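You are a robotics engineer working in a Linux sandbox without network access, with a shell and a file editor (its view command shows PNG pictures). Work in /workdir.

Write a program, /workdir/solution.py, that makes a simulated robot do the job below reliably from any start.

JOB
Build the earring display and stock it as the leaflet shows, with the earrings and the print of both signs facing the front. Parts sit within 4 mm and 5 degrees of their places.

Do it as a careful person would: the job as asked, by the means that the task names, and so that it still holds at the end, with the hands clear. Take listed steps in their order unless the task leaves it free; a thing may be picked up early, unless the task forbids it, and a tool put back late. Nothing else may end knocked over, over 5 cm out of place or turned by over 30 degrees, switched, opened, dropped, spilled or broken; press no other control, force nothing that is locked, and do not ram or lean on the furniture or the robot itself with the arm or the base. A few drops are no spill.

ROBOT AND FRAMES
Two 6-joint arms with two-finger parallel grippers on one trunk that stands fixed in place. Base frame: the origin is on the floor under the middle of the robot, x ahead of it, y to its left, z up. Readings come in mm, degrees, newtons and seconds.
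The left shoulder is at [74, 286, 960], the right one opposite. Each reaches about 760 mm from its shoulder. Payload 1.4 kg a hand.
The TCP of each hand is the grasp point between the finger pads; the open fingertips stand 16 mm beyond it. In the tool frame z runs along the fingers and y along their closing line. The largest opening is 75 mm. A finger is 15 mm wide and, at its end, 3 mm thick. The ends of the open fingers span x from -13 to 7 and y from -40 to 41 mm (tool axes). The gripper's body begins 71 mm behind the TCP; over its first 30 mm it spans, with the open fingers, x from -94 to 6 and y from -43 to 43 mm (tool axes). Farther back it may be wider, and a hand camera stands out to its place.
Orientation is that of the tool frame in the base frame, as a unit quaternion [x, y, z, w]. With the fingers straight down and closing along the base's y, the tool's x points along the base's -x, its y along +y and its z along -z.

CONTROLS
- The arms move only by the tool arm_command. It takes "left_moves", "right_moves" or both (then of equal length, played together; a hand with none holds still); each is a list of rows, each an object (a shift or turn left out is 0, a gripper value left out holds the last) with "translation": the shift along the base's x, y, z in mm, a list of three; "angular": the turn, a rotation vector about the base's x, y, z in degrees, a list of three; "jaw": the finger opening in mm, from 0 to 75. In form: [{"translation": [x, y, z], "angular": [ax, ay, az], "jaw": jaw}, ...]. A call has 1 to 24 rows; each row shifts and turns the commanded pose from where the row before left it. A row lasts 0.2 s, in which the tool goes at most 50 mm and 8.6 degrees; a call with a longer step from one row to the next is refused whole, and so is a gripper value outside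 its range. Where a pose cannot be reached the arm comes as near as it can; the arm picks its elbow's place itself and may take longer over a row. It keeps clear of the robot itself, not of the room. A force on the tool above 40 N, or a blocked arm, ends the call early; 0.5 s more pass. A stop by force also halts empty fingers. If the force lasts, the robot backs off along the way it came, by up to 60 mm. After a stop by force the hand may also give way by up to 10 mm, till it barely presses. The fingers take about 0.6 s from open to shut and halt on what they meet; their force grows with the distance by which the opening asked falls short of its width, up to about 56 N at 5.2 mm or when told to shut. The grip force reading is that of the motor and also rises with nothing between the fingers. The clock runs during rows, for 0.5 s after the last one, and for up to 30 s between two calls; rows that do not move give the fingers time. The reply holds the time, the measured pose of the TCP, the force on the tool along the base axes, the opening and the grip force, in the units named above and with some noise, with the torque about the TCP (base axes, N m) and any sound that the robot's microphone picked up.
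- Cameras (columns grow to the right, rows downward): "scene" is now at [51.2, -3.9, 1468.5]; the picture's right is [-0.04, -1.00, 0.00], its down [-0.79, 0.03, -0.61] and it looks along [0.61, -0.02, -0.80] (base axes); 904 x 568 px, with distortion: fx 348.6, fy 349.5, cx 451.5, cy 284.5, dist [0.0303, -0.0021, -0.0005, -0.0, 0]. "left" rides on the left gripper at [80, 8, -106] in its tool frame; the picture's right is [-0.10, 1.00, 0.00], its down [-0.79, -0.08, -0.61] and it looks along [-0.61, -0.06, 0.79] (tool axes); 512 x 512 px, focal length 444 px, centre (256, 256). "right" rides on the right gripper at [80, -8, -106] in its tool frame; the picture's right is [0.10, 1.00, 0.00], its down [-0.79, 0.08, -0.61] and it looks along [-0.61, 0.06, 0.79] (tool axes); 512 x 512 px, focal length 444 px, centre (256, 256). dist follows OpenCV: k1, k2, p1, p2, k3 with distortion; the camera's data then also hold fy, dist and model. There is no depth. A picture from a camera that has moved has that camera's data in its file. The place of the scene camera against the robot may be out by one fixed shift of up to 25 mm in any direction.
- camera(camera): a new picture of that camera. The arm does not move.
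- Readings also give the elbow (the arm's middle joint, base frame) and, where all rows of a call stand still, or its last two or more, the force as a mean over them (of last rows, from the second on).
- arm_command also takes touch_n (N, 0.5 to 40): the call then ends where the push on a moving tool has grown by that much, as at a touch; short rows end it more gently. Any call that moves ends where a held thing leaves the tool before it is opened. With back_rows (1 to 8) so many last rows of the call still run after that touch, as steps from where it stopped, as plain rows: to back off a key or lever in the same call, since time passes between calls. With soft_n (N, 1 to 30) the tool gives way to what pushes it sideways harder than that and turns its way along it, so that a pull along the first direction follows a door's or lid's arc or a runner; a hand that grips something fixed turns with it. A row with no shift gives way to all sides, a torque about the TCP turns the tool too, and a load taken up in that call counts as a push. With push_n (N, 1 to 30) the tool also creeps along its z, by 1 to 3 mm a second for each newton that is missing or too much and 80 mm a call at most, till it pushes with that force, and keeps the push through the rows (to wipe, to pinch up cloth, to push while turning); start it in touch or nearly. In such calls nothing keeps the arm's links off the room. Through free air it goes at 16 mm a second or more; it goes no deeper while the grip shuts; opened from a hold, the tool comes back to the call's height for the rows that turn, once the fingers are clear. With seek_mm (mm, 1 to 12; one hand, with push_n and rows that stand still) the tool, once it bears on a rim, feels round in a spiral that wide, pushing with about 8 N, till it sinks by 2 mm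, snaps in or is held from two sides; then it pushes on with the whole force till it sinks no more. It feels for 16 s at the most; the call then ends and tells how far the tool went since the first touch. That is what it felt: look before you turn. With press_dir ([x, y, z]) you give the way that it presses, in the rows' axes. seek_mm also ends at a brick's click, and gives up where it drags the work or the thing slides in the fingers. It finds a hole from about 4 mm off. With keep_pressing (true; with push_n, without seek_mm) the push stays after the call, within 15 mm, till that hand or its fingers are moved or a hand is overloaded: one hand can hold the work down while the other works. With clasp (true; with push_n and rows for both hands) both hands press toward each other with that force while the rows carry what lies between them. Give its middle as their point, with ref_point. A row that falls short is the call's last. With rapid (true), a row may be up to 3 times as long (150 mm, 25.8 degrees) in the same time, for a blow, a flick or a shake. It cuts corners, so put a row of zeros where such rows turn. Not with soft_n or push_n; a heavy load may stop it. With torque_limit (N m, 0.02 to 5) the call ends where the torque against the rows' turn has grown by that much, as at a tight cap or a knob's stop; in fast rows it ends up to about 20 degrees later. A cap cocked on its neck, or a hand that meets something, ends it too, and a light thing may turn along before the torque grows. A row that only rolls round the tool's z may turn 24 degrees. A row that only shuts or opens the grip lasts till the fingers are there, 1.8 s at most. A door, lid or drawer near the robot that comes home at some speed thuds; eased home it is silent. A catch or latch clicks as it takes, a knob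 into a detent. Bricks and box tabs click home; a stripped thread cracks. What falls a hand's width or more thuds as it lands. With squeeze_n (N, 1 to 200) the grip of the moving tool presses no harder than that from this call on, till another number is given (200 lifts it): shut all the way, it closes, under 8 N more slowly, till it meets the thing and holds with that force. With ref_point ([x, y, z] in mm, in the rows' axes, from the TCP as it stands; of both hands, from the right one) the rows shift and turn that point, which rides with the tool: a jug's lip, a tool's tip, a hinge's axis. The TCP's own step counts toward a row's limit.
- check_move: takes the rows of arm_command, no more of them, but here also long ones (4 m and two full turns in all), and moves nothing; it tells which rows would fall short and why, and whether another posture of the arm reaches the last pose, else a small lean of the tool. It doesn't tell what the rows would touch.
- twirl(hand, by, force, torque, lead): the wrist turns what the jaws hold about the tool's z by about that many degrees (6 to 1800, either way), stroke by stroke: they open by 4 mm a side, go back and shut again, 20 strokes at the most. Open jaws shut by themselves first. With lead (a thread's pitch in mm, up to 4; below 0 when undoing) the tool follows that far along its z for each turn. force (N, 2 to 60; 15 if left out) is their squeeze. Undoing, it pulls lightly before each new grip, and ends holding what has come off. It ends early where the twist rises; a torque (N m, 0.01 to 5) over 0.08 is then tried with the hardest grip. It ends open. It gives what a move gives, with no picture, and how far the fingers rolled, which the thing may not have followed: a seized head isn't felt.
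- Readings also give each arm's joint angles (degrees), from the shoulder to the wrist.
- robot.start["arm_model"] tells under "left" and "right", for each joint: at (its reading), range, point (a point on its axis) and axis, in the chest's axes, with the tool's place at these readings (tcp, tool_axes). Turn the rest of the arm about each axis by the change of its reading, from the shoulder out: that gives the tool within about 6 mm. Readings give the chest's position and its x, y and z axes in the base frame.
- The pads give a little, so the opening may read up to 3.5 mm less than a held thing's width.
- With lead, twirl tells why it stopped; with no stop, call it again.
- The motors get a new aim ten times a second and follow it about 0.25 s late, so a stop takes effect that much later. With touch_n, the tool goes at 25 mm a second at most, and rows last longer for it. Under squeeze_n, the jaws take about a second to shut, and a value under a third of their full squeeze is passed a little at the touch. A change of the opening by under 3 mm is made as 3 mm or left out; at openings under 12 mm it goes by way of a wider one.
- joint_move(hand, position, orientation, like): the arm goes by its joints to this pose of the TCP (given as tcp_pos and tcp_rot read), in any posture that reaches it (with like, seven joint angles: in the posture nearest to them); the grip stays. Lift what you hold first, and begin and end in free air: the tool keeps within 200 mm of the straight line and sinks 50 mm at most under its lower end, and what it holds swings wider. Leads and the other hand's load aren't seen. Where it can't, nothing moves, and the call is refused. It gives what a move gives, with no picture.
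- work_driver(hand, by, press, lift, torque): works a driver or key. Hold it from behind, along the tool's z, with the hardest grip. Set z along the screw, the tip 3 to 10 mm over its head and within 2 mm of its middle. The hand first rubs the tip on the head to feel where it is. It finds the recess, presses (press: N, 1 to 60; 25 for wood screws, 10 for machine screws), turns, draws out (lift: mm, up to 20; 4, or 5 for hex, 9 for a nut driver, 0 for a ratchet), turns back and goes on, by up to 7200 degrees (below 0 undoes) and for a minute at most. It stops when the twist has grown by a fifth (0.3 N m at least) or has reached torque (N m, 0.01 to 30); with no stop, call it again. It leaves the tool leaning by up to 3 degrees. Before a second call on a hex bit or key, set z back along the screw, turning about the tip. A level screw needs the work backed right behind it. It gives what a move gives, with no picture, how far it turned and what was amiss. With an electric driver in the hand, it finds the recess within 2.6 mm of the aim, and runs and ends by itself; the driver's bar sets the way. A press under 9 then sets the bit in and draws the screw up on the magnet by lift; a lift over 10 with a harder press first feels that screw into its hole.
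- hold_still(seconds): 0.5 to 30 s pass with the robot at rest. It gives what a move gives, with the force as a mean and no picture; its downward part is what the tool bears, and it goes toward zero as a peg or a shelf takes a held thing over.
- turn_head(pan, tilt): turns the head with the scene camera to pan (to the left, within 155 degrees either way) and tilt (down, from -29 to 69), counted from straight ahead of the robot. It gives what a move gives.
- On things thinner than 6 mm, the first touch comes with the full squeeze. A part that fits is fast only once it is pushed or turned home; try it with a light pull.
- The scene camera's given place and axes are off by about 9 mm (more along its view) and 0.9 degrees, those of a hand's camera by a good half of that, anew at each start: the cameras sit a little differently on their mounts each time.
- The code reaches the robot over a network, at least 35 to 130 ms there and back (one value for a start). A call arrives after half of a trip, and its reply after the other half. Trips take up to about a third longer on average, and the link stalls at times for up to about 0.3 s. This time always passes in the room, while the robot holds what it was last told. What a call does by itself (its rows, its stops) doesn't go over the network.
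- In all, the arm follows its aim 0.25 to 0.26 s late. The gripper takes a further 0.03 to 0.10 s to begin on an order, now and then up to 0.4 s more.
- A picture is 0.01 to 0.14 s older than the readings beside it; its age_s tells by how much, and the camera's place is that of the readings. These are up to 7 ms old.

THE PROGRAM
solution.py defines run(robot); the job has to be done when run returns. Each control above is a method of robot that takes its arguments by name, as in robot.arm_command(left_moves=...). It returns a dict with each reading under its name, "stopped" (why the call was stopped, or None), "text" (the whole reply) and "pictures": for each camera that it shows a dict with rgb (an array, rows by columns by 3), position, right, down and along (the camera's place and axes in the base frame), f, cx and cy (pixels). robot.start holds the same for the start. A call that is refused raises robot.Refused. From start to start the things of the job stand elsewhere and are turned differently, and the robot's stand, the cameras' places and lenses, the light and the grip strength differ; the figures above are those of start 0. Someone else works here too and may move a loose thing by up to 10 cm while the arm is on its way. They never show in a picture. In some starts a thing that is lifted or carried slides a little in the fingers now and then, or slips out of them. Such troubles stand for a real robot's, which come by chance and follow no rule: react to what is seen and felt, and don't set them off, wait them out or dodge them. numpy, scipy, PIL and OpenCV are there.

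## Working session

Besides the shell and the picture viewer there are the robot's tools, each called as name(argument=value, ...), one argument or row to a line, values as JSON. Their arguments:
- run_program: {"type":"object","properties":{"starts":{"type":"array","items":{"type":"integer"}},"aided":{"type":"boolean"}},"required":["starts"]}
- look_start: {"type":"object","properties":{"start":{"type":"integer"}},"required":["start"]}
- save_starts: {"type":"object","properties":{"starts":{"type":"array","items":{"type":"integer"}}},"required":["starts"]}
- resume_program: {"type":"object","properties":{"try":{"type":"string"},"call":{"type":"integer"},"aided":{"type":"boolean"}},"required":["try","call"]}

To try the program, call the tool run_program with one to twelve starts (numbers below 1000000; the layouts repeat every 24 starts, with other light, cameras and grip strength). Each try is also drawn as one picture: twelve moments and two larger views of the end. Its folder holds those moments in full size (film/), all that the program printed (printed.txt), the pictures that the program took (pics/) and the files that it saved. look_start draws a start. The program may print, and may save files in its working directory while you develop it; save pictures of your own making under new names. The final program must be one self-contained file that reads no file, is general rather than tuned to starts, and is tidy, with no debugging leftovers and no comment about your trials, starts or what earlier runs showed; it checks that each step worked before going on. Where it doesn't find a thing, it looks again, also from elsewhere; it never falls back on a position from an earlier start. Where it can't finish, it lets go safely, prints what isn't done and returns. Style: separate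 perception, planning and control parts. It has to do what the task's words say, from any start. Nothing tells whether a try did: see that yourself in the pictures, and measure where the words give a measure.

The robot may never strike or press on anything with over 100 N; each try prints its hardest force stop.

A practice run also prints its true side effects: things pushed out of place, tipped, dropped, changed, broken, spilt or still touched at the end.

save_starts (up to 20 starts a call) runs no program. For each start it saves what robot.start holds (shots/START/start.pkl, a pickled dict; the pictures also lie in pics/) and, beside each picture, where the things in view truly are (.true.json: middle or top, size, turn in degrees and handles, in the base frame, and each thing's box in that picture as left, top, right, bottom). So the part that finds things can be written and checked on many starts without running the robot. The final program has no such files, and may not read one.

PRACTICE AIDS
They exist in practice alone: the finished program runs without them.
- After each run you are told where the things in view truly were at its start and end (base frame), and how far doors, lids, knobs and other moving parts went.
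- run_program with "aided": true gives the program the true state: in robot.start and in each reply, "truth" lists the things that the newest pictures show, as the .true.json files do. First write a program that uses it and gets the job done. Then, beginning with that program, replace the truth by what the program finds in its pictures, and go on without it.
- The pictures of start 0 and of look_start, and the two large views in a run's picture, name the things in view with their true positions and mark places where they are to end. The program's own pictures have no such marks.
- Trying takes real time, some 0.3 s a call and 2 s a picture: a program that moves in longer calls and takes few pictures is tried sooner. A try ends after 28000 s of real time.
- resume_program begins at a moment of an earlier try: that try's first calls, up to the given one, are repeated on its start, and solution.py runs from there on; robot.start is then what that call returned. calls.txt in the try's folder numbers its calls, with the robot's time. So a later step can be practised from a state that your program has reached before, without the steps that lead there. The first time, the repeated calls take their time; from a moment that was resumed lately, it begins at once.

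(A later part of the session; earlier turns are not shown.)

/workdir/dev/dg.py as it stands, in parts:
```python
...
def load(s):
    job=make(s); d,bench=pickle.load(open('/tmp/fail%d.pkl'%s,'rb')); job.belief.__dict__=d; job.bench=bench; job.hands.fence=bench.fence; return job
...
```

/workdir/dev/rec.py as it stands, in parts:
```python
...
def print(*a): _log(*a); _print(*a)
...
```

run_program(
  starts=[252,253,254,255,256,257,258,259,260,261,262,263],
)

```text
start 252: the program ran to its end; ended at 1691 s after 1175 calls; force stops 0; side effects: none; picture: runs/043_start252/film.png
truly, at the start (base frame, mm): display base middle [521.0, 106.0, 750.0], turned 103.0 degrees; stepped side middle [709.0, 374.0, 851.0], turned -99.0 degrees; stepped side middle [696.0, 295.0, 851.0], turned -99.0 degrees; display shelf middle [365.0, 371.0, 746.0], turned -91.0 degrees; display shelf middle [445.0, 395.0, 746.0], turned -105.0 degrees; display shelf middle [357.0, 47.0, 746.0], turned 90.0 degrees; pink earring card middle [501.0, -196.0, 774.0], turned -92.0 degrees; teal earring card middle [433.0, -107.0, 774.0], turned -92.0 degrees; white earring card middle [498.0, -283.0, 774.0], turned -92.0 degrees; pink earring card middle [428.0, -281.0, 774.0], turned -92.0 degrees; teal earring card middle [503.0, -109.0, 774.0], turned -92.0 degrees; white earring card middle [431.0, -194.0, 774.0], turned -92.0 degrees; header sign middle [642.0, -201.0, 766.0], turned -92.0 degrees; price sign middle [572.0, -198.0, 765.0], turned -92.0 degrees; floor fan vanes middle [487.0, -566.0, 990.0], turned to 0.0 degrees (shut 0.0, open 180.0); card rest middle [537.0, -197.0, 749.0], turned -92.0 degrees
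truly, at the end (base frame, mm): display base middle [398.0, 76.0, 750.0], turned -95.0 degrees; stepped side middle [422.0, 159.0, 855.0], turned -95.0 degrees; stepped side middle [407.0, -10.0, 855.0], turned -95.0 degrees; display shelf middle [446.0, 72.0, 870.0], turned 85.0 degrees; display shelf middle [405.0, 76.0, 828.0], turned 85.0 degrees; display shelf middle [363.0, 79.0, 786.0], turned 85.0 degrees; pink earring card middle [363.0, 116.0, 813.0], turned -95.0 degrees; teal earring card middle [446.0, 109.0, 897.0], turned -95.0 degrees; white earring card middle [406.0, 114.0, 855.0], turned -95.0 degrees; pink earring card middle [400.0, 39.0, 855.0], turned -95.0 degrees; teal earring card middle [357.0, 41.0, 813.0], turned -95.0 degrees; white earring card middle [440.0, 35.0, 897.0], turned -95.0 degrees; header sign middle [476.0, 69.0, 958.0], turned -95.0 degrees; price sign middle [318.0, 82.0, 769.0], turned -95.0 degrees; floor fan vanes middle [487.0, -566.0, 990.0], turned to 0.0 degrees (shut 0.0, open 180.0); candle lid middle [450.0, 635.0, 748.0], turned -90.0 degrees
truly, parts that move: floor fan vanes turns from 0 (shut) to 180 (open) degrees: 0 at the start, 0 to 0 on the way, 0 at the end
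Trying again: the base has slipped out of the hand.

start 253: the program ran to its end; ended at 2749 s after 1883 calls; force stops 0; side effects: none; picture: runs/043_start253/film.png
truly, at the start (base frame, mm): display base middle [489.0, -97.0, 750.0], turned -89.0 degrees; stepped side middle [671.0, 200.0, 851.0], turned -115.0 degrees; stepped side middle [636.0, 128.0, 851.0], turned -115.0 degrees; display shelf middle [332.0, 155.0, 746.0], turned -98.0 degrees; display shelf middle [480.0, 220.0, 746.0], turned -78.0 degrees; display shelf middle [344.0, -65.0, 746.0], turned -93.0 degrees; pink earring card middle [444.0, -361.0, 774.0], turned -91.0 degrees; teal earring card middle [375.0, -273.0, 774.0], turned -91.0 degrees; white earring card middle [442.0, -448.0, 774.0], turned -91.0 degrees; pink earring card middle [372.0, -447.0, 774.0], turned -91.0 degrees; teal earring card middle [445.0, -274.0, 774.0], turned -91.0 degrees; white earring card middle [374.0, -360.0, 774.0], turned -91.0 degrees; header sign middle [585.0, -363.0, 766.0], turned -91.0 degrees; price sign middle [515.0, -362.0, 765.0], turned -91.0 degrees; card rest middle [480.0, -361.0, 749.0], turned -91.0 degrees
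truly, at the end (base frame, mm): display base middle [383.0, -26.0, 750.0], turned -88.0 degrees; stepped side middle [397.0, 59.0, 855.0], turned -88.0 degrees; stepped side middle [403.0, -111.0, 855.0], turned -88.0 degrees; display shelf middle [432.0, -25.0, 870.0], turned 92.0 degrees; display shelf middle [347.0, -27.0, 786.0], turned -88.0 degrees; display shelf middle [390.0, -26.0, 828.0], turned 92.0 degrees; pink earring card middle [344.0, 9.0, 813.0], turned -88.0 degrees; teal earring card middle [429.0, 13.0, 897.0], turned -88.0 degrees; white earring card middle [386.0, 12.0, 855.0], turned -88.0 degrees; pink earring card middle [388.0, -64.0, 855.0], turned -88.0 degrees; teal earring card middle [345.0, -64.0, 813.0], turned -88.0 degrees; white earring card middle [432.0, -62.0, 897.0], turned -88.0 degrees; header sign middle [462.0, -23.0, 958.0], turned -88.0 degrees; price sign middle [303.0, -30.0, 769.0], turned -88.0 degrees; candle lid middle [400.0, 520.0, 748.0], turned -90.0 degrees; candle lid middle [400.0, 435.0, 748.0], turned -90.0 degrees
truly, parts that move: floor fan vanes turns from 0 (shut) to 180 (open) degrees: 0 at the start, 0 to 0 on the way, 0 at the end
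Trying again: some cards keep leaning.

start 254: the program ran to its end; ended at 2013 s after 1367 calls; force stops 0; side effects: none; picture: runs/043_start254/film.png
truly, at the start (base frame, mm): display base middle [604.0, -4.0, 750.0], turned -95.0 degrees; stepped side middle [676.0, 258.0, 851.0], turned -102.0 degrees; stepped side middle [659.0, 180.0, 851.0], turned -102.0 degrees; display shelf middle [379.0, 299.0, 746.0], turned 78.0 degrees; display shelf middle [518.0, 291.0, 746.0], turned -95.0 degrees; display shelf middle [434.0, 71.0, 746.0], turned -92.0 degrees; pink earring card middle [551.0, -290.0, 774.0], turned -89.0 degrees; teal earring card middle [479.0, -204.0, 774.0], turned -89.0 degrees; white earring card middle [553.0, -377.0, 774.0], turned -89.0 degrees; pink earring card middle [483.0, -378.0, 774.0], turned -89.0 degrees; teal earring card middle [549.0, -203.0, 774.0], turned -89.0 degrees; white earring card middle [481.0, -291.0, 774.0], turned -89.0 degrees; header sign middle [693.0, -287.0, 766.0], turned -89.0 degrees; price sign middle [623.0, -288.0, 765.0], turned -89.0 degrees; floor fan vanes middle [487.0, -666.0, 990.0], turned to 0.0 degrees (shut 0.0, open 180.0); slotted rest middle [667.0, 219.0, 747.0], turned -102.0 degrees
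truly, at the end (base frame, mm): display base middle [399.0, -16.0, 750.0], turned -92.0 degrees; stepped side middle [420.0, 68.0, 855.0], turned -92.0 degrees; stepped side middle [414.0, -102.0, 855.0], turned -92.0 degrees; display shelf middle [449.0, -18.0, 870.0], turned -92.0 degrees; display shelf middle [365.0, -15.0, 786.0], turned 88.0 degrees; display shelf middle [406.0, -16.0, 828.0], turned 88.0 degrees; pink earring card middle [364.0, 22.0, 813.0], turned -92.0 degrees; teal earring card middle [448.0, 20.0, 897.0], turned -92.0 degrees; white earring card middle [405.0, 20.0, 855.0], turned -92.0 degrees; pink earring card middle [403.0, -54.0, 855.0], turned -92.0 degrees; teal earring card middle [361.0, -52.0, 813.0], turned -92.0 degrees; white earring card middle [445.0, -55.0, 897.0], turned -92.0 degrees; header sign middle [479.0, -19.0, 958.0], turned -92.0 degrees; price sign middle [319.0, -13.0, 769.0], turned -93.0 degrees; candle lid middle [450.0, 535.0, 748.0], turned -90.0 degrees; candle lid middle [450.0, 620.0, 748.0], turned -90.0 degrees
truly, parts that move: floor fan vanes turns from 0 (shut) to 180 (open) degrees: 0 at the start, 0 to 0 on the way, 0 at the end
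Trying again: the right camera does not find the base.

start 255: the program ran to its end; ended at 2191 s after 1397 calls; force stops 0; side effects: none; picture: runs/043_start255/film.png
truly, at the start (base frame, mm): display base middle [549.0, -42.0, 750.0], turned -95.0 degrees; stepped side middle [553.0, 238.0, 851.0], turned -101.0 degrees; stepped side middle [537.0, 160.0, 851.0], turned -101.0 degrees; display shelf middle [326.0, 186.0, 746.0], turned -93.0 degrees; display shelf middle [400.0, 227.0, 746.0], turned -87.0 degrees; display shelf middle [378.0, -62.0, 746.0], turned -84.0 degrees; pink earring card middle [470.0, -328.0, 774.0], turned -92.0 degrees; teal earring card middle [403.0, -239.0, 774.0], turned -92.0 degrees; white earring card middle [468.0, -415.0, 774.0], turned -92.0 degrees; pink earring card middle [398.0, -413.0, 774.0], turned -92.0 degrees; teal earring card middle [473.0, -241.0, 774.0], turned -92.0 degrees; white earring card middle [400.0, -326.0, 774.0], turned -92.0 degrees; header sign middle [612.0, -332.0, 766.0], turned -92.0 degrees; price sign middle [542.0, -330.0, 765.0], turned -92.0 degrees; floor fan vanes middle [437.0, -716.0, 990.0], turned to 0.0 degrees (shut 0.0, open 180.0); slotted rest middle [545.0, 199.0, 747.0], turned -101.0 degrees
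truly, at the end (base frame, mm): display base middle [383.0, -16.0, 750.0], turned -97.0 degrees; stepped side middle [411.0, 67.0, 855.0], turned -97.0 degrees; stepped side middle [389.0, -102.0, 855.0], turned -97.0 degrees; display shelf middle [432.0, -22.0, 870.0], turned -97.0 degrees; display shelf middle [390.0, -17.0, 828.0], turned -97.0 degrees; display shelf middle [348.0, -12.0, 786.0], turned -98.0 degrees; pink earring card middle [351.0, 25.0, 813.0], turned -98.0 degrees; teal earring card middle [434.0, 15.0, 897.0], turned -97.0 degrees; white earring card middle [393.0, 20.0, 855.0], turned -97.0 degrees; pink earring card middle [382.0, -53.0, 855.0], turned -97.0 degrees; teal earring card middle [341.0, -49.0, 813.0], turned -98.0 degrees; white earring card middle [425.0, -58.0, 897.0], turned -97.0 degrees; header sign middle [462.0, -25.0, 958.0], turned -97.0 degrees; price sign middle [304.0, -6.0, 769.0], turned -98.0 degrees; candle lid middle [400.0, 485.0, 748.0], turned -90.0 degrees; candle lid middle [400.0, 570.0, 748.0], turned -90.0 degrees
truly, parts that move: floor fan vanes turns from 0 (shut) to 180 (open) degrees: 0 at the start, 0 to 0 on the way, 0 at the end
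Trying again: the base is not at the hand.

start 256: the program ran to its end; ended at 3002 s after 2426 calls; force stops 0; side effects: none; picture: runs/043_start256/film.png
truly, at the start (base frame, mm): display base middle [556.0, 59.0, 750.0], turned 85.0 degrees; stepped side middle [621.0, 353.0, 851.0], turned -91.0 degrees; stepped side middle [619.0, 273.0, 851.0], turned -91.0 degrees; display shelf middle [389.0, 303.0, 746.0], turned -89.0 degrees; display shelf middle [469.0, 341.0, 746.0], turned 102.0 degrees; display shelf middle [381.0, 45.0, 746.0], turned -95.0 degrees; pink earring card middle [533.0, -236.0, 774.0], turned -90.0 degrees; teal earring card middle [463.0, -149.0, 774.0], turned -90.0 degrees; white earring card middle [532.0, -323.0, 774.0], turned -90.0 degrees; pink earring card middle [462.0, -323.0, 774.0], turned -90.0 degrees; teal earring card middle [533.0, -149.0, 774.0], turned -90.0 degrees; white earring card middle [463.0, -236.0, 774.0], turned -90.0 degrees; header sign middle [674.0, -237.0, 766.0], turned -90.0 degrees; price sign middle [604.0, -237.0, 765.0], turned -90.0 degrees; card rest middle [569.0, -237.0, 749.0], turned -90.0 degrees; floor fan vanes middle [487.0, -616.0, 990.0], turned to 0.0 degrees (shut 0.0, open 180.0)
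truly, at the end (base frame, mm): display base middle [404.0, 38.0, 750.0], turned -90.0 degrees; stepped side middle [421.0, 123.0, 855.0], turned -90.0 degrees; stepped side middle [420.0, -47.0, 855.0], turned -90.0 degrees; display shelf middle [411.0, 38.0, 828.0], turned -90.0 degrees; display shelf middle [368.0, 38.0, 786.0], turned 90.0 degrees; display shelf middle [452.0, 37.0, 870.0], turned 90.0 degrees; pink earring card middle [366.0, 75.0, 813.0], turned -90.0 degrees; teal earring card middle [450.0, 75.0, 897.0], turned -90.0 degrees; white earring card middle [409.0, 74.0, 855.0], turned -90.0 degrees; pink earring card middle [408.0, 1.0, 855.0], turned -90.0 degrees; teal earring card middle [366.0, 0.0, 813.0], turned -90.0 degrees; white earring card middle [450.0, 1.0, 897.0], turned -90.0 degrees; header sign middle [482.0, 38.0, 958.0], turned -90.0 degrees; price sign middle [324.0, 38.0, 769.0], turned -91.0 degrees; floor fan vanes middle [487.0, -616.0, 990.0], turned to 0.0 degrees (shut 0.0, open 180.0); candle lid middle [450.0, 585.0, 748.0], turned -90.0 degrees
truly, parts that move: floor fan vanes turns from 0 (shut) to 180 (open) degrees: 0 at the start, 0 to 0 on the way, 0 at the end
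Trying again: the base has slipped out of the hand.

start 257: the program ran to its end; ended at 2802 s after 2337 calls; force stops 0; side effects: none; picture: runs/043_start257/film.png
truly, at the start (base frame, mm): display base middle [644.0, 19.0, 750.0], turned -173.0 degrees; stepped side middle [771.0, 293.0, 851.0], turned -85.0 degrees; stepped side middle [779.0, 213.0, 851.0], turned -85.0 degrees; display shelf middle [429.0, 273.0, 746.0], turned 82.0 degrees; display shelf middle [544.0, 294.0, 746.0], turned -95.0 degrees; display shelf middle [439.0, -33.0, 746.0], turned 111.0 degrees; pink earring card middle [499.0, -290.0, 774.0], turned -88.0 degrees; teal earring card middle [425.0, -206.0, 774.0], turned -88.0 degrees; white earring card middle [502.0, -377.0, 774.0], turned -88.0 degrees; pink earring card middle [432.0, -380.0, 774.0], turned -88.0 degrees; teal earring card middle [495.0, -203.0, 774.0], turned -88.0 degrees; white earring card middle [429.0, -293.0, 774.0], turned -88.0 degrees; header sign middle [640.0, -284.0, 766.0], turned -88.0 degrees; price sign middle [570.0, -287.0, 765.0], turned -88.0 degrees; candle lid middle [500.0, 535.0, 748.0], turned -90.0 degrees; card rest middle [535.0, -289.0, 749.0], turned -88.0 degrees
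truly, at the end (base frame, mm): display base middle [413.0, -3.0, 750.0], turned -96.0 degrees; stepped side middle [439.0, 79.0, 855.0], turned -96.0 degrees; stepped side middle [422.0, -90.0, 855.0], turned -96.0 degrees; display shelf middle [462.0, -8.0, 870.0], turned 84.0 degrees; display shelf middle [379.0, 0.0, 786.0], turned -96.0 degrees; display shelf middle [421.0, -4.0, 828.0], turned 84.0 degrees; pink earring card middle [380.0, 37.0, 813.0], turned -96.0 degrees; teal earring card middle [463.0, 29.0, 897.0], turned -96.0 degrees; white earring card middle [422.0, 33.0, 855.0], turned -96.0 degrees; pink earring card middle [415.0, -41.0, 855.0], turned -96.0 degrees; teal earring card middle [372.0, -37.0, 813.0], turned -96.0 degrees; white earring card middle [456.0, -44.0, 897.0], turned -96.0 degrees; header sign middle [492.0, -11.0, 958.0], turned -96.0 degrees; price sign middle [334.0, 6.0, 769.0], turned -97.0 degrees; card rest middle [540.0, -289.0, 749.0], turned -88.0 degrees; candle lid middle [500.0, 535.0, 748.0], turned -90.0 degrees
truly, parts that move: floor fan vanes turns from 0 (shut) to 180 (open) degrees: 0 at the start, 0 to 0 on the way, 0 at the end
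Trying again: the left camera does not find the base.
Trying again: the fingers do not get round the side 2.

start 258: the program ran to its end; ended at 2062 s after 1385 calls; force stops 0; side effects: none; picture: runs/043_start258/film.png
truly, at the start (base frame, mm): display base middle [546.0, 1.0, 750.0], turned -77.0 degrees; stepped side middle [605.0, 301.0, 851.0], turned -94.0 degrees; stepped side middle [599.0, 222.0, 851.0], turned -94.0 degrees; display shelf middle [334.0, 307.0, 746.0], turned -98.0 degrees; display shelf middle [444.0, 313.0, 746.0], turned -106.0 degrees; display shelf middle [365.0, -31.0, 746.0], turned -79.0 degrees; pink earring card middle [480.0, -296.0, 774.0], turned -91.0 degrees; teal earring card middle [411.0, -209.0, 774.0], turned -91.0 degrees; white earring card middle [479.0, -383.0, 774.0], turned -91.0 degrees; pink earring card middle [409.0, -383.0, 774.0], turned -91.0 degrees; teal earring card middle [481.0, -209.0, 774.0], turned -91.0 degrees; white earring card middle [410.0, -296.0, 774.0], turned -91.0 degrees; header sign middle [622.0, -298.0, 766.0], turned -91.0 degrees; price sign middle [552.0, -297.0, 765.0], turned -91.0 degrees; floor fan vanes middle [437.0, -666.0, 990.0], turned to 0.0 degrees (shut 0.0, open 180.0); slotted rest middle [602.0, 261.0, 747.0], turned -94.0 degrees
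truly, at the end (base frame, mm): display base middle [380.0, -13.0, 750.0], turned -94.0 degrees; stepped side middle [403.0, 70.0, 855.0], turned -94.0 degrees; stepped side middle [391.0, -99.0, 855.0], turned -94.0 degrees; display shelf middle [429.0, -16.0, 870.0], turned 86.0 degrees; display shelf middle [346.0, -11.0, 786.0], turned 86.0 degrees; display shelf middle [387.0, -14.0, 828.0], turned 86.0 degrees; pink earring card middle [346.0, 27.0, 813.0], turned -94.0 degrees; teal earring card middle [428.0, 20.0, 897.0], turned -94.0 degrees; white earring card middle [388.0, 23.0, 855.0], turned -94.0 degrees; pink earring card middle [382.0, -50.0, 855.0], turned -94.0 degrees; teal earring card middle [341.0, -48.0, 813.0], turned -94.0 degrees; white earring card middle [425.0, -54.0, 897.0], turned -94.0 degrees; header sign middle [459.0, -19.0, 958.0], turned -94.0 degrees; price sign middle [300.0, -8.0, 769.0], turned -94.0 degrees; candle lid middle [400.0, 535.0, 748.0], turned -90.0 degrees; candle lid middle [400.0, 620.0, 748.0], turned -90.0 degrees
truly, parts that move: floor fan vanes turns from 0 (shut) to 180 (open) degrees: 0 at the start, 0 to 0 on the way, 0 at the end
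Trying again: stopped in row 4 (left hand): the held thing left the tool; the commanded pose is now the measured one.
The shelf 3 has slipped out of the hand.

start 259: the program ran to its end; ended at 1943 s after 1312 calls; force stops 0; side effects: none; picture: runs/043_start259/film.png
truly, at the start (base frame, mm): display base middle [534.0, -33.0, 750.0], turned -86.0 degrees; stepped side middle [546.0, 245.0, 851.0], turned -74.0 degrees; stepped side middle [567.0, 168.0, 851.0], turned -74.0 degrees; display shelf middle [331.0, 226.0, 746.0], turned 91.0 degrees; display shelf middle [418.0, 212.0, 746.0], turned -87.0 degrees; display shelf middle [329.0, -65.0, 746.0], turned 116.0 degrees; pink earring card middle [460.0, -324.0, 774.0], turned -96.0 degrees; teal earring card middle [400.0, -230.0, 774.0], turned -96.0 degrees; white earring card middle [450.0, -410.0, 774.0], turned -96.0 degrees; pink earring card middle [381.0, -403.0, 774.0], turned -96.0 degrees; teal earring card middle [469.0, -237.0, 774.0], turned -96.0 degrees; white earring card middle [390.0, -316.0, 774.0], turned -96.0 degrees; header sign middle [600.0, -339.0, 766.0], turned -96.0 degrees; price sign middle [531.0, -332.0, 765.0], turned -96.0 degrees; floor fan vanes middle [437.0, -716.0, 990.0], turned to 0.0 degrees (shut 0.0, open 180.0); slotted rest middle [556.0, 207.0, 747.0], turned -74.0 degrees
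truly, at the end (base frame, mm): display base middle [371.0, -40.0, 750.0], turned -98.0 degrees; stepped side middle [401.0, 42.0, 855.0], turned -98.0 degrees; stepped side middle [376.0, -126.0, 855.0], turned -98.0 degrees; display shelf middle [420.0, -47.0, 870.0], turned 82.0 degrees; display shelf middle [379.0, -41.0, 828.0], turned -99.0 degrees; display shelf middle [337.0, -35.0, 786.0], turned 82.0 degrees; pink earring card middle [340.0, 1.0, 813.0], turned -98.0 degrees; teal earring card middle [424.0, -10.0, 897.0], turned -98.0 degrees; white earring card middle [381.0, -4.0, 855.0], turned -99.0 degrees; pink earring card middle [371.0, -78.0, 855.0], turned -99.0 degrees; teal earring card middle [330.0, -72.0, 813.0], turned -98.0 degrees; white earring card middle [411.0, -84.0, 897.0], turned -98.0 degrees; header sign middle [450.0, -50.0, 958.0], turned -98.0 degrees; price sign middle [292.0, -28.0, 769.0], turned -99.0 degrees; candle lid middle [400.0, 485.0, 748.0], turned -90.0 degrees; candle lid middle [400.0, 570.0, 748.0], turned -90.0 degrees
truly, parts that move: floor fan vanes turns from 0 (shut) to 180 (open) degrees: 0 at the start, 0 to 0 on the way, 0 at the end

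start 260: the program ran to its end; ended at 3671 s after 2535 calls; force stops 0; side effects: none; picture: runs/043_start260/film.png
truly, at the start (base frame, mm): display base middle [523.0, -105.0, 750.0], turned -87.0 degrees; stepped side middle [566.0, 221.0, 851.0], turned -59.0 degrees; stepped side middle [607.0, 152.0, 851.0], turned -59.0 degrees; display shelf middle [329.0, 204.0, 746.0], turned 86.0 degrees; display shelf middle [438.0, 211.0, 746.0], turned -87.0 degrees; display shelf middle [345.0, -127.0, 746.0], turned -75.0 degrees; pink earring card middle [471.0, -399.0, 774.0], turned -87.0 degrees; teal earring card middle [398.0, -315.0, 774.0], turned -87.0 degrees; white earring card middle [475.0, -486.0, 774.0], turned -87.0 degrees; pink earring card middle [405.0, -489.0, 774.0], turned -87.0 degrees; teal earring card middle [468.0, -312.0, 774.0], turned -87.0 degrees; white earring card middle [402.0, -402.0, 774.0], turned -87.0 degrees; header sign middle [613.0, -393.0, 766.0], turned -87.0 degrees; price sign middle [543.0, -396.0, 765.0], turned -87.0 degrees; floor fan vanes middle [437.0, -766.0, 990.0], turned to 0.0 degrees (shut 0.0, open 180.0); slotted rest middle [586.0, 186.0, 747.0], turned -59.0 degrees
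truly, at the end (base frame, mm): display base middle [387.0, -68.0, 750.0], turned -87.0 degrees; stepped side middle [399.0, 18.0, 855.0], turned -87.0 degrees; stepped side middle [408.0, -152.0, 855.0], turned -87.0 degrees; display shelf middle [394.0, -68.0, 828.0], turned 93.0 degrees; display shelf middle [352.0, -70.0, 786.0], turned -87.0 degrees; display shelf middle [436.0, -65.0, 870.0], turned -87.0 degrees; pink earring card middle [349.0, -34.0, 813.0], turned -87.0 degrees; teal earring card middle [432.0, -29.0, 897.0], turned -87.0 degrees; white earring card middle [389.0, -32.0, 855.0], turned -87.0 degrees; pink earring card middle [393.0, -106.0, 855.0], turned -87.0 degrees; teal earring card middle [352.0, -107.0, 813.0], turned -87.0 degrees; white earring card middle [437.0, -103.0, 897.0], turned -87.0 degrees; header sign middle [466.0, -64.0, 958.0], turned -87.0 degrees; price sign middle [307.0, -72.0, 769.0], turned -87.0 degrees; candle lid middle [400.0, 435.0, 748.0], turned -90.0 degrees; candle lid middle [400.0, 520.0, 748.0], turned -90.0 degrees
truly, parts that move: floor fan vanes turns from 0 (shut) to 180 (open) degrees: 0 at the start, 0 to 0 on the way, 0 at the end
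Trying again: stopped in row 7 (left hand): the held thing left the tool; the commanded pose is now the measured one.
The shelf 3 has slipped out of the hand.
Trying again: the fingers do not get round the shelf 3.
Trying again: some cards keep leaning.

start 261: the program ran to its end; ended at 2309 s after 1488 calls; force stops 0; side effects: none; picture: runs/043_start261/film.png
truly, at the start (base frame, mm): display base middle [524.0, -46.0, 750.0], turned -79.0 degrees; stepped side middle [583.0, 223.0, 851.0], turned -86.0 degrees; stepped side middle [589.0, 144.0, 851.0], turned -86.0 degrees; display shelf middle [372.0, 208.0, 746.0], turned 75.0 degrees; display shelf middle [455.0, 210.0, 746.0], turned -91.0 degrees; display shelf middle [359.0, -87.0, 746.0], turned 97.0 degrees; pink earring card middle [532.0, -341.0, 774.0], turned -84.0 degrees; teal earring card middle [454.0, -261.0, 774.0], turned -84.0 degrees; white earring card middle [541.0, -427.0, 774.0], turned -84.0 degrees; pink earring card middle [471.0, -434.0, 774.0], turned -84.0 degrees; teal earring card middle [524.0, -254.0, 774.0], turned -84.0 degrees; white earring card middle [463.0, -347.0, 774.0], turned -84.0 degrees; header sign middle [673.0, -327.0, 766.0], turned -84.0 degrees; price sign middle [604.0, -334.0, 765.0], turned -84.0 degrees; floor fan vanes middle [487.0, -716.0, 990.0], turned to 0.0 degrees (shut 0.0, open 180.0); slotted rest middle [586.0, 184.0, 747.0], turned -86.0 degrees
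truly, at the end (base frame, mm): display base middle [393.0, -73.0, 750.0], turned -88.0 degrees; stepped side middle [408.0, 13.0, 855.0], turned -88.0 degrees; stepped side middle [412.0, -157.0, 855.0], turned -88.0 degrees; display shelf middle [442.0, -71.0, 870.0], turned 91.0 degrees; display shelf middle [400.0, -72.0, 828.0], turned -89.0 degrees; display shelf middle [358.0, -74.0, 786.0], turned 91.0 degrees; pink earring card middle [355.0, -37.0, 813.0], turned -89.0 degrees; teal earring card middle [439.0, -35.0, 897.0], turned -89.0 degrees; white earring card middle [398.0, -36.0, 855.0], turned -89.0 degrees; pink earring card middle [399.0, -109.0, 855.0], turned -89.0 degrees; teal earring card middle [357.0, -112.0, 813.0], turned -89.0 degrees; white earring card middle [441.0, -108.0, 897.0], turned -89.0 degrees; header sign middle [472.0, -70.0, 958.0], turned -88.0 degrees; price sign middle [313.0, -75.0, 769.0], turned -89.0 degrees; candle lid middle [450.0, 485.0, 748.0], turned -90.0 degrees; candle lid middle [450.0, 570.0, 748.0], turned -90.0 degrees
truly, parts that move: floor fan vanes turns from 0 (shut) to 180 (open) degrees: 0 at the start, 0 to 0 on the way, 0 at the end
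Trying again: the shelf 3 is not where it was.
Trying again: some cards keep leaning.

start 262: the program ran to its end; ended at 2484 s after 1541 calls; force stops 0; side effects: none; picture: runs/043_start262/film.png
truly, at the start (base frame, mm): display base middle [516.0, -110.0, 750.0], turned -94.0 degrees; stepped side middle [612.0, 192.0, 851.0], turned -90.0 degrees; stepped side middle [612.0, 112.0, 851.0], turned -90.0 degrees; display shelf middle [369.0, 140.0, 746.0], turned -103.0 degrees; display shelf middle [549.0, 50.0, 746.0], turned 178.0 degrees; display shelf middle [322.0, -83.0, 746.0], turned 94.0 degrees; pink earring card middle [433.0, -392.0, 774.0], turned -86.0 degrees; teal earring card middle [358.0, -310.0, 774.0], turned -86.0 degrees; white earring card middle [438.0, -479.0, 774.0], turned -86.0 degrees; pink earring card middle [368.0, -483.0, 774.0], turned -86.0 degrees; teal earring card middle [427.0, -305.0, 774.0], turned -86.0 degrees; white earring card middle [363.0, -397.0, 774.0], turned -86.0 degrees; header sign middle [574.0, -383.0, 766.0], turned -86.0 degrees; price sign middle [504.0, -388.0, 765.0], turned -86.0 degrees; card rest middle [469.0, -390.0, 749.0], turned -86.0 degrees; slotted rest middle [612.0, 152.0, 747.0], turned -90.0 degrees
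truly, at the end (base frame, mm): display base middle [366.0, -89.0, 750.0], turned -90.0 degrees; stepped side middle [383.0, -3.0, 855.0], turned -90.0 degrees; stepped side middle [383.0, -174.0, 855.0], turned -90.0 degrees; display shelf middle [331.0, -89.0, 786.0], turned -90.0 degrees; display shelf middle [415.0, -88.0, 870.0], turned 90.0 degrees; display shelf middle [373.0, -89.0, 828.0], turned 90.0 degrees; pink earring card middle [329.0, -53.0, 813.0], turned -90.0 degrees; teal earring card middle [412.0, -51.0, 897.0], turned -90.0 degrees; white earring card middle [370.0, -52.0, 855.0], turned -90.0 degrees; pink earring card middle [371.0, -126.0, 855.0], turned -90.0 degrees; teal earring card middle [329.0, -126.0, 813.0], turned -90.0 degrees; white earring card middle [413.0, -126.0, 897.0], turned -90.0 degrees; header sign middle [445.0, -88.0, 958.0], turned -90.0 degrees; price sign middle [286.0, -90.0, 769.0], turned -90.0 degrees; candle lid middle [400.0, 435.0, 748.0], turned -90.0 degrees; candle lid middle [400.0, 520.0, 748.0], turned -90.0 degrees
truly, parts that move: floor fan vanes turns from 0 (shut) to 180 (open) degrees: 0 at the start, 0 to 0 on the way, 0 at the end
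Trying again: some cards keep leaning.

start 263: the program ran to its end; ended at 1902 s after 1372 calls; force stops 0; side effects: none; picture: runs/043_start263/film.png
truly, at the start (base frame, mm): display base middle [577.0, 64.0, 750.0], turned 162.0 degrees; stepped side middle [647.0, 375.0, 851.0], turned -115.0 degrees; stepped side middle [614.0, 303.0, 851.0], turned -115.0 degrees; display shelf middle [392.0, 360.0, 746.0], turned -87.0 degrees; display shelf middle [487.0, 348.0, 746.0], turned -88.0 degrees; display shelf middle [376.0, 101.0, 746.0], turned -97.0 degrees; pink earring card middle [506.0, -226.0, 774.0], turned -88.0 degrees; teal earring card middle [434.0, -141.0, 774.0], turned -88.0 degrees; white earring card middle [509.0, -313.0, 774.0], turned -88.0 degrees; pink earring card middle [439.0, -314.0, 774.0], turned -88.0 degrees; teal earring card middle [504.0, -139.0, 774.0], turned -88.0 degrees; white earring card middle [436.0, -227.0, 774.0], turned -88.0 degrees; header sign middle [648.0, -222.0, 766.0], turned -88.0 degrees; price sign middle [578.0, -224.0, 765.0], turned -88.0 degrees; floor fan vanes middle [487.0, -616.0, 990.0], turned to 0.0 degrees (shut 0.0, open 180.0); card rest middle [543.0, -225.0, 749.0], turned -88.0 degrees
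truly, at the end (base frame, mm): display base middle [398.0, 56.0, 750.0], turned -90.0 degrees; stepped side middle [414.0, 141.0, 855.0], turned -90.0 degrees; stepped side middle [416.0, -29.0, 855.0], turned -90.0 degrees; display shelf middle [406.0, 56.0, 828.0], turned 91.0 degrees; display shelf middle [363.0, 56.0, 786.0], turned 91.0 degrees; display shelf middle [447.0, 56.0, 870.0], turned 91.0 degrees; pink earring card middle [359.0, 94.0, 813.0], turned -89.0 degrees; teal earring card middle [445.0, 93.0, 897.0], turned -89.0 degrees; white earring card middle [403.0, 93.0, 855.0], turned -89.0 degrees; pink earring card middle [404.0, 19.0, 855.0], turned -89.0 degrees; teal earring card middle [361.0, 19.0, 813.0], turned -89.0 degrees; white earring card middle [446.0, 19.0, 897.0], turned -89.0 degrees; header sign middle [477.0, 57.0, 958.0], turned -89.0 degrees; price sign middle [318.0, 55.0, 769.0], turned -90.0 degrees; floor fan vanes middle [487.0, -616.0, 990.0], turned to 0.0 degrees (shut 0.0, open 180.0); candle lid middle [450.0, 585.0, 748.0], turned -90.0 degrees
truly, parts that move: floor fan vanes turns from 0 (shut) to 180 (open) degrees: 0 at the start, 0 to 0 on the way, 0 at the end
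```

```bash
cd /workdir/dev; cat > t33.py <<'E'
import numpy as np
# base x y yaw | sides | shelves(any order) | cards pink teal white pink teal white | header | price ; each x y z yaw
D={252:"398 76 750 -95 422 159 855 -95 407 -10 855 -95 446 72 870 85 405 76 828 85 363 79 786 85 363 116 813 -95 446 109 897 -95 406 114 855 -95 400 39 855 -95 357 41 813 -95 440 35 897 -95 476 69 958 -95 318 82 769 -95",
253:"383 -26 750 -88 397 59 855 -88 403 -111 855 -88 432 -25 870 92 347 -27 786 -88 390 -26 828 92 344 9 813 -88 429 13 897 -88 386 12 855 -88 388 -64 855 -88 345 -64 813 -88 432 -62 897 -88 462 -23 958 -88 303 -30 769 -88",
254:"399 -16 750 -92 420 68 855 -92 414 -102 855 -92 449 -18 870 -92 365 -15 786 88 406 -16 828 88 364 22 813 -92 448 20 897 -92 405 20 855 -92 403 -54 855 -92 361 -52 813 -92 445 -55 897 -92 479 -19 958 -92 319 -13 769 -93",
255:"383 -16 750 -97 411 67 855 -97 389 -102 855 -97 432 -22 870 -97 390 -17 828 -97 348 -12 786 -98 351 25 813 -98 434 15 897 -97 393 20 855 -97 382 -53 855 -97 341 -49 813 -98 425 -58 897 -97 462 -25 958 -97 304 -6 769 -98",
256:"404 38 750 -90 421 123 855 -90 420 -47 855 -90 411 38 828 -90 368 38 786 90 452 37 870 90 366 75 813 -90 450 75 897 -90 409 74 855 -90 408 1 855 -90 366 0 813 -90 450 1 897 -90 482 38 958 -90 324 38 769 -91",
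257:"413 -3 750 -96 439 79 855 -96 422 -90 855 -96 462 -8 870 84 379 0 786 -96 421 -4 828 84 380 37 813 -96 463 29 897 -96 422 33 855 -96 415 -41 855 -96 372 -37 813 -96 456 -44 897 -96 492 -11 958 -96 334 6 769 -97",
258:"380 -13 750 -94 403 70 855 -94 391 -99 855 -94 429 -16 870 86 346 -11 786 86 387 -14 828 86 346 27 813 -94 428 20 897 -94 388 23 855 -94 382 -50 855 -94 341 -48 813 -94 425 -54 897 -94 459 -19 958 -94 300 -8 769 -94",
259:"371 -40 750 -98 401 42 855 -98 376 -126 855 -98 420 -47 870 82 379 -41 828 -99 337 -35 786 82 340 1 813 -98 424 -10 897 -98 381 -4 855 -99 371 -78 855 -99 330 -72 813 -98 411 -84 897 -98 450 -50 958 -98 292 -28 769 -99",
260:"387 -68 750 -87 399 18 855 -87 408 -152 855 -87 394 -68 828 93 352 -70 786 -87 436 -65 870 -87 349 -34 813 -87 432 -29 897 -87 389 -32 855 -87 393 -106 855 -87 352 -107 813 -87 437 -103 897 -87 466 -64 958 -87 307 -72 769 -87",
261:"393 -73 750 -88 408 13 855 -88 412 -157 855 -88 442 -71 870 91 400 -72 828 -89 358 -74 786 91 355 -37 813 -89 439 -35 897 -89 398 -36 855 -89 399 -109 855 -89 357 -112 813 -89 441 -108 897 -89 472 -70 958 -88 313 -75 769 -89",
262:"366 -89 750 -90 383 -3 855 -90 383 -174 855 -90 331 -89 786 -90 415 -88 870 90 373 -89 828 90 329 -53 813 -90 412 -51 897 -90 370 -52 855 -90 371 -126 855 -90 329 -126 813 -90 413 -126 897 -90 445 -88 958 -90 286 -90 769 -90",
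263:"398 56 750 -90 414 141 855 -90 416 -29 855 -90 406 56 828 91 363 56 786 91 447 56 870 91 359 94 813 -89 445 93 897 -89 403 93 855 -89 404 19 855 -89 361 19 813 -89 446 19 897 -89 477 57 958 -89 318 55 769 -90"}
for s,t in D.items():
    a=np.array(t.split(),float).reshape(-1,4); th=np.radians(a[0,3]+90); back,left=np.array([np.cos(th),np.sin(th)]),np.array([-np.sin(th),np.cos(th)])
    L=np.c_[(a[:,:2]-a[0,:2])@back,(a[:,:2]-a[0,:2])@left,a[:,2]]
    sh=L[3:6][L[3:6,2].argsort()]; nom=np.array([-35,7.4,49.8])
    want=[(17,85,855),(17,-85,855)]+[(nom[[786,828,870].index(z)],0,z) for z in L[3:6,2]]+[(nom[k]-2,y,z) for k,y,z in((0,37,813),(2,37,897),(1,37,855),(1,-37,855),(0,-37,813),(2,-37,897))]+[(80.3,0,958),(-80,0,769)]
    err=np.linalg.norm(L[1:]-want,axis=1); yaw=np.abs((a[1:,3]-a[0,3]+90)%180-90); front=np.abs(a[[1,2,*range(6,14)],3]-a[0,3]).max()
    print(s,'worst mm %.1f'%err.max(),'worst yaw',yaw.max(),'facing',front,'card - shelf',[round(float(L[6+i,0]-sh[k,0]),1) for i,k in enumerate((0,2,1,1,0,2))])
E
python3 t33.py; python3 - <<'E'
import cv2,glob,numpy as np
print(cv2.imread('/workdir/runs/043_start263/film.png').shape, glob.glob('/workdir/runs/043_start263/film/*'))
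E
```

```text
252 worst mm 2.9 worst yaw 0.0 facing 0.0 card - shelf [-3.2, -3.2, -2.3, -1.8, -2.7, -2.8]
253 worst mm 2.3 worst yaw 0.0 facing 0.0 card - shelf [-1.7, -1.7, -2.7, -3.3, -3.3, -1.3]
254 worst mm 1.1 worst yaw 1.0 facing 1.0 card - shelf [-2.3, -2.3, -2.3, -1.7, -2.7, -2.7]
255 worst mm 1.9 worst yaw 1.0 facing 1.0 card - shelf [-1.5, -2.5, -1.5, -3.6, -2.4, -2.6]
256 worst mm 2.3 worst yaw 1.0 facing 1.0 card - shelf [-2.0, -2.0, -2.0, -3.0, -2.0, -2.0]
257 worst mm 1.4 worst yaw 1.0 facing 1.0 card - shelf [-2.9, -2.9, -2.9, -2.1, -3.1, -2.2]
258 worst mm 2.3 worst yaw 0.0 facing 0.0 card - shelf [-2.7, -3.5, -1.6, -2.5, -2.4, -1.3]
259 worst mm 2.3 worst yaw 1.0 facing 1.0 card - shelf [-2.0, -1.2, -3.2, -2.8, -1.8, -3.8]
260 worst mm 1.9 worst yaw 0.0 facing 0.0 card - shelf [-1.1, -2.1, -3.1, -3.0, -1.9, -1.0]
261 worst mm 1.3 worst yaw 1.0 facing 1.0 card - shelf [-1.7, -1.7, -0.7, -2.3, -2.3, -2.3]
262 worst mm 2.1 worst yaw 0.0 facing 0.0 card - shelf [-2.0, -3.0, -3.0, -2.0, -2.0, -2.0]
263 worst mm 2.2 worst yaw 1.0 facing 1.0 card - shelf [-4.0, -2.0, -3.0, -2.0, -2.0, -1.0]
(1000, 1280, 3) ['/workdir/runs/043_start263/film/03_186s.png', '/workdir/runs/043_start263/film/11_1902s.png', '/workdir/runs/043_start263/film/02_109s.png', '/workdir/runs/043_start263/film/04_305s.png', '/workdir/runs/043_start263/film/09_1322s.png', '/workdir/runs/043_start263/film/10_1547s.png', '/workdir/runs/043_start263/film/00_0s.png', '/workdir/runs/043_start263/film/07_864s.png', '/workdir/runs/043_start263/film/01_68s.png', '/workdir/runs/043_start263/film/08_1069s.png', '/workdir/runs/043_start263/film/06_656s.png', '/workdir/runs/043_start263/film/05_423s.png']
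```

View /workdir/runs/043_start263/film.png

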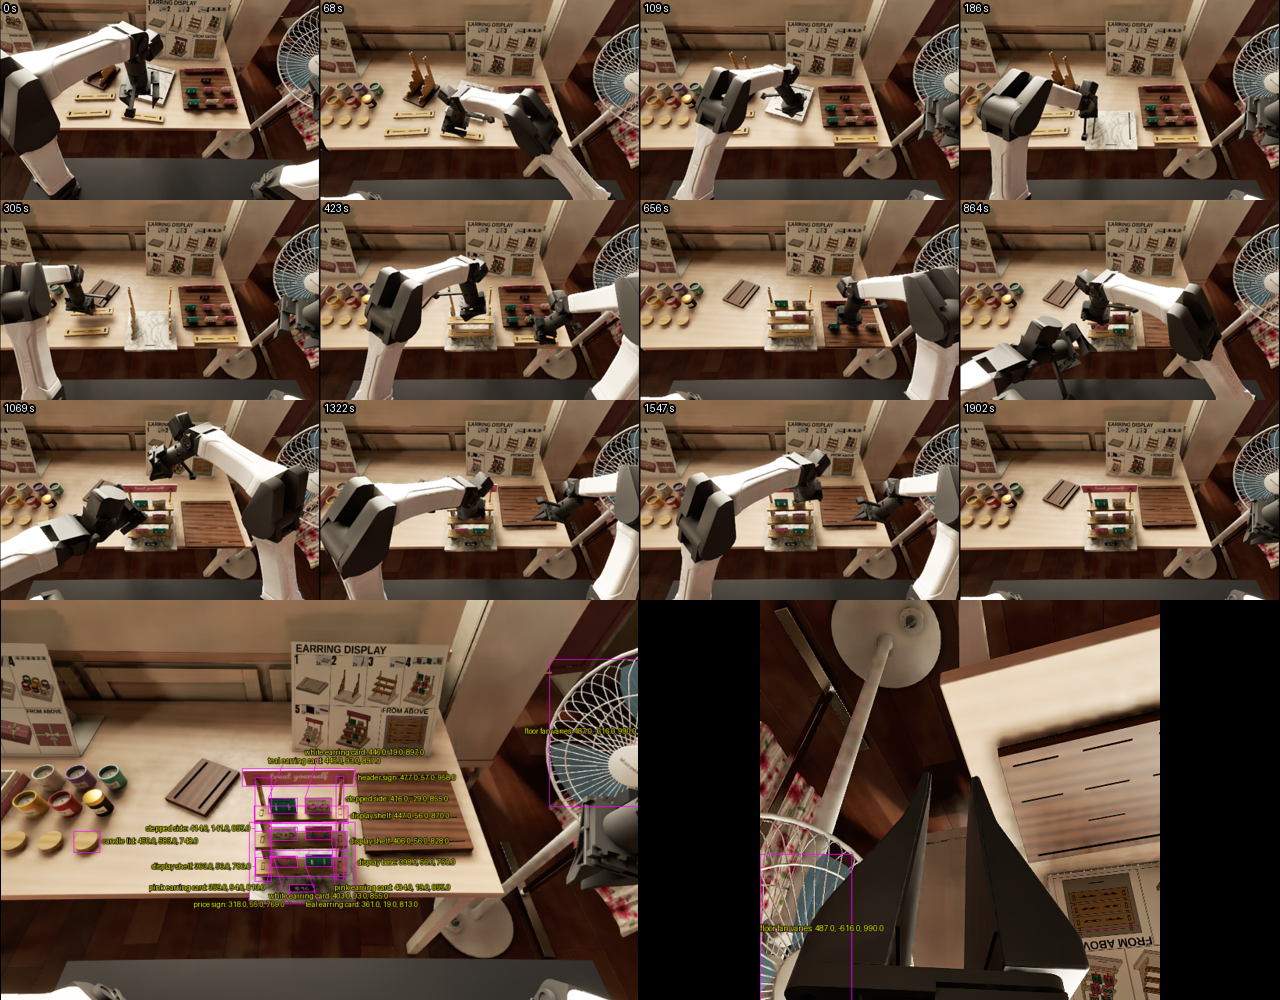

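```bash
cd /workdir/dev; python3 - <<'E'
import cv2,glob,json,numpy as np
T=[]
for s in range(252,264):
    fs=sorted([f for f in glob.glob('../runs/043_start%d/pics/*.png'%s) if 'scene' not in f],key=lambda f:int(f.split('/')[-1].split('_')[0]))
    im=cv2.imread(fs[-1]); j=json.load(open(fs[-1][:-3]+'json'))
    ang=np.degrees(np.arctan2(j['right'][2],-j['down'][2]))
    im=cv2.warpAffine(im,cv2.getRotationMatrix2D((256,256),ang,1),(512,512)); im=(255*(im/255.)**.8).astype(np.uint8)
    cv2.putText(im,'%d %s'%(s,fs[-1].split('/')[-1]),(4,16),0,.55,(0,255,255),2); T.append(im)
cv2.imwrite('/tmp/s.png',np.vstack([np.hstack(T[k:k+4]) for k in (0,4,8)]))
E
cmp ../solution.py ../runs/043_start263/solution.py && echo same; grep -n "open(\|pickle\|imwrite\|import " ../solution.py; grep -n "^\s*# " ../solution.py | grep -v "=====" | cut -c1-150
```

```text
same
6:import contextlib
7:import functools
8:import itertools
10:import cv2
11:import numpy as np
12:from scipy.spatial.distance import cdist
13:from scipy.spatial.transform import Rotation
41:# Geometry
128:# Model of the robot
130:# Joints: heading, shoulder, elbow, wrist pitch, wrist yaw, roll.
242:# A finger in tool axes, y counted outward from its pad: rows of (z, x from, x to, thickness).
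291:# Models of the parts
293:# A part's origin is the middle of its underside; x runs to the viewer's right, y to the back.
401:# Slots as (x, y, width, depth).
416:# How the parts come: name, rest, and place in that rest.
424:# The leaflet's cards, left and right, from the bottom shelf up.
457:# Perception: what is believed about the robot and the things
476:# How much each kind of part moves in its seat when the display is touched.
678:# Perception: fitting the models' edges to a picture
819:    # The camera's tone curve draws an edge toward its dark side.
839:    # A dot is a good one to pair if its neighbours on the same edge see picture edges at the same offsets.
886:                # An edge that shows only here and there is more likely chance.
898:            # A hand's own camera sees what it holds edge-on, and cannot outvote the other one.
977:# Perception: surveying the table with the scene camera
1176:        # The light drops most at the lower rim of the table's front edge.
1208:# Planning: clearance, routes, viewpoints and grips
1508:# Planning: where each part belongs and how it goes in
1652:# Planning: bringing the work within reach
1654:# The base, and the signs at the back of the card rest, may come beyond the reach of an upright hand.
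1689:    # The pull may end a little short.
1827:        # The motors' aim runs ahead of a hand that pulls, and it too has to keep clear of the robot.
1859:# Control: the arms
1978:        # An outstretched arm swings its heavy links a long way for a short move, and overshoots if that goes fast.
2032:            # The tool's place is read more finely than the joints.
2075:# Control: looking, picking and fitting
2431:        # A part that sinks no farther may be home all the same; that shows best once the hand has let go of it.
2462:            # The end that is in would jam if it lay much lower than this one.
2493:        # If that has failed before, the corner is pushed on until it is seen at the slot's end.
2604:# Control: sliding the base and the card rest over the table
2767:# The job
2869:                    # The pictures taken for the pick correct the belief; the spot keeps its place by the nearest thing.
```

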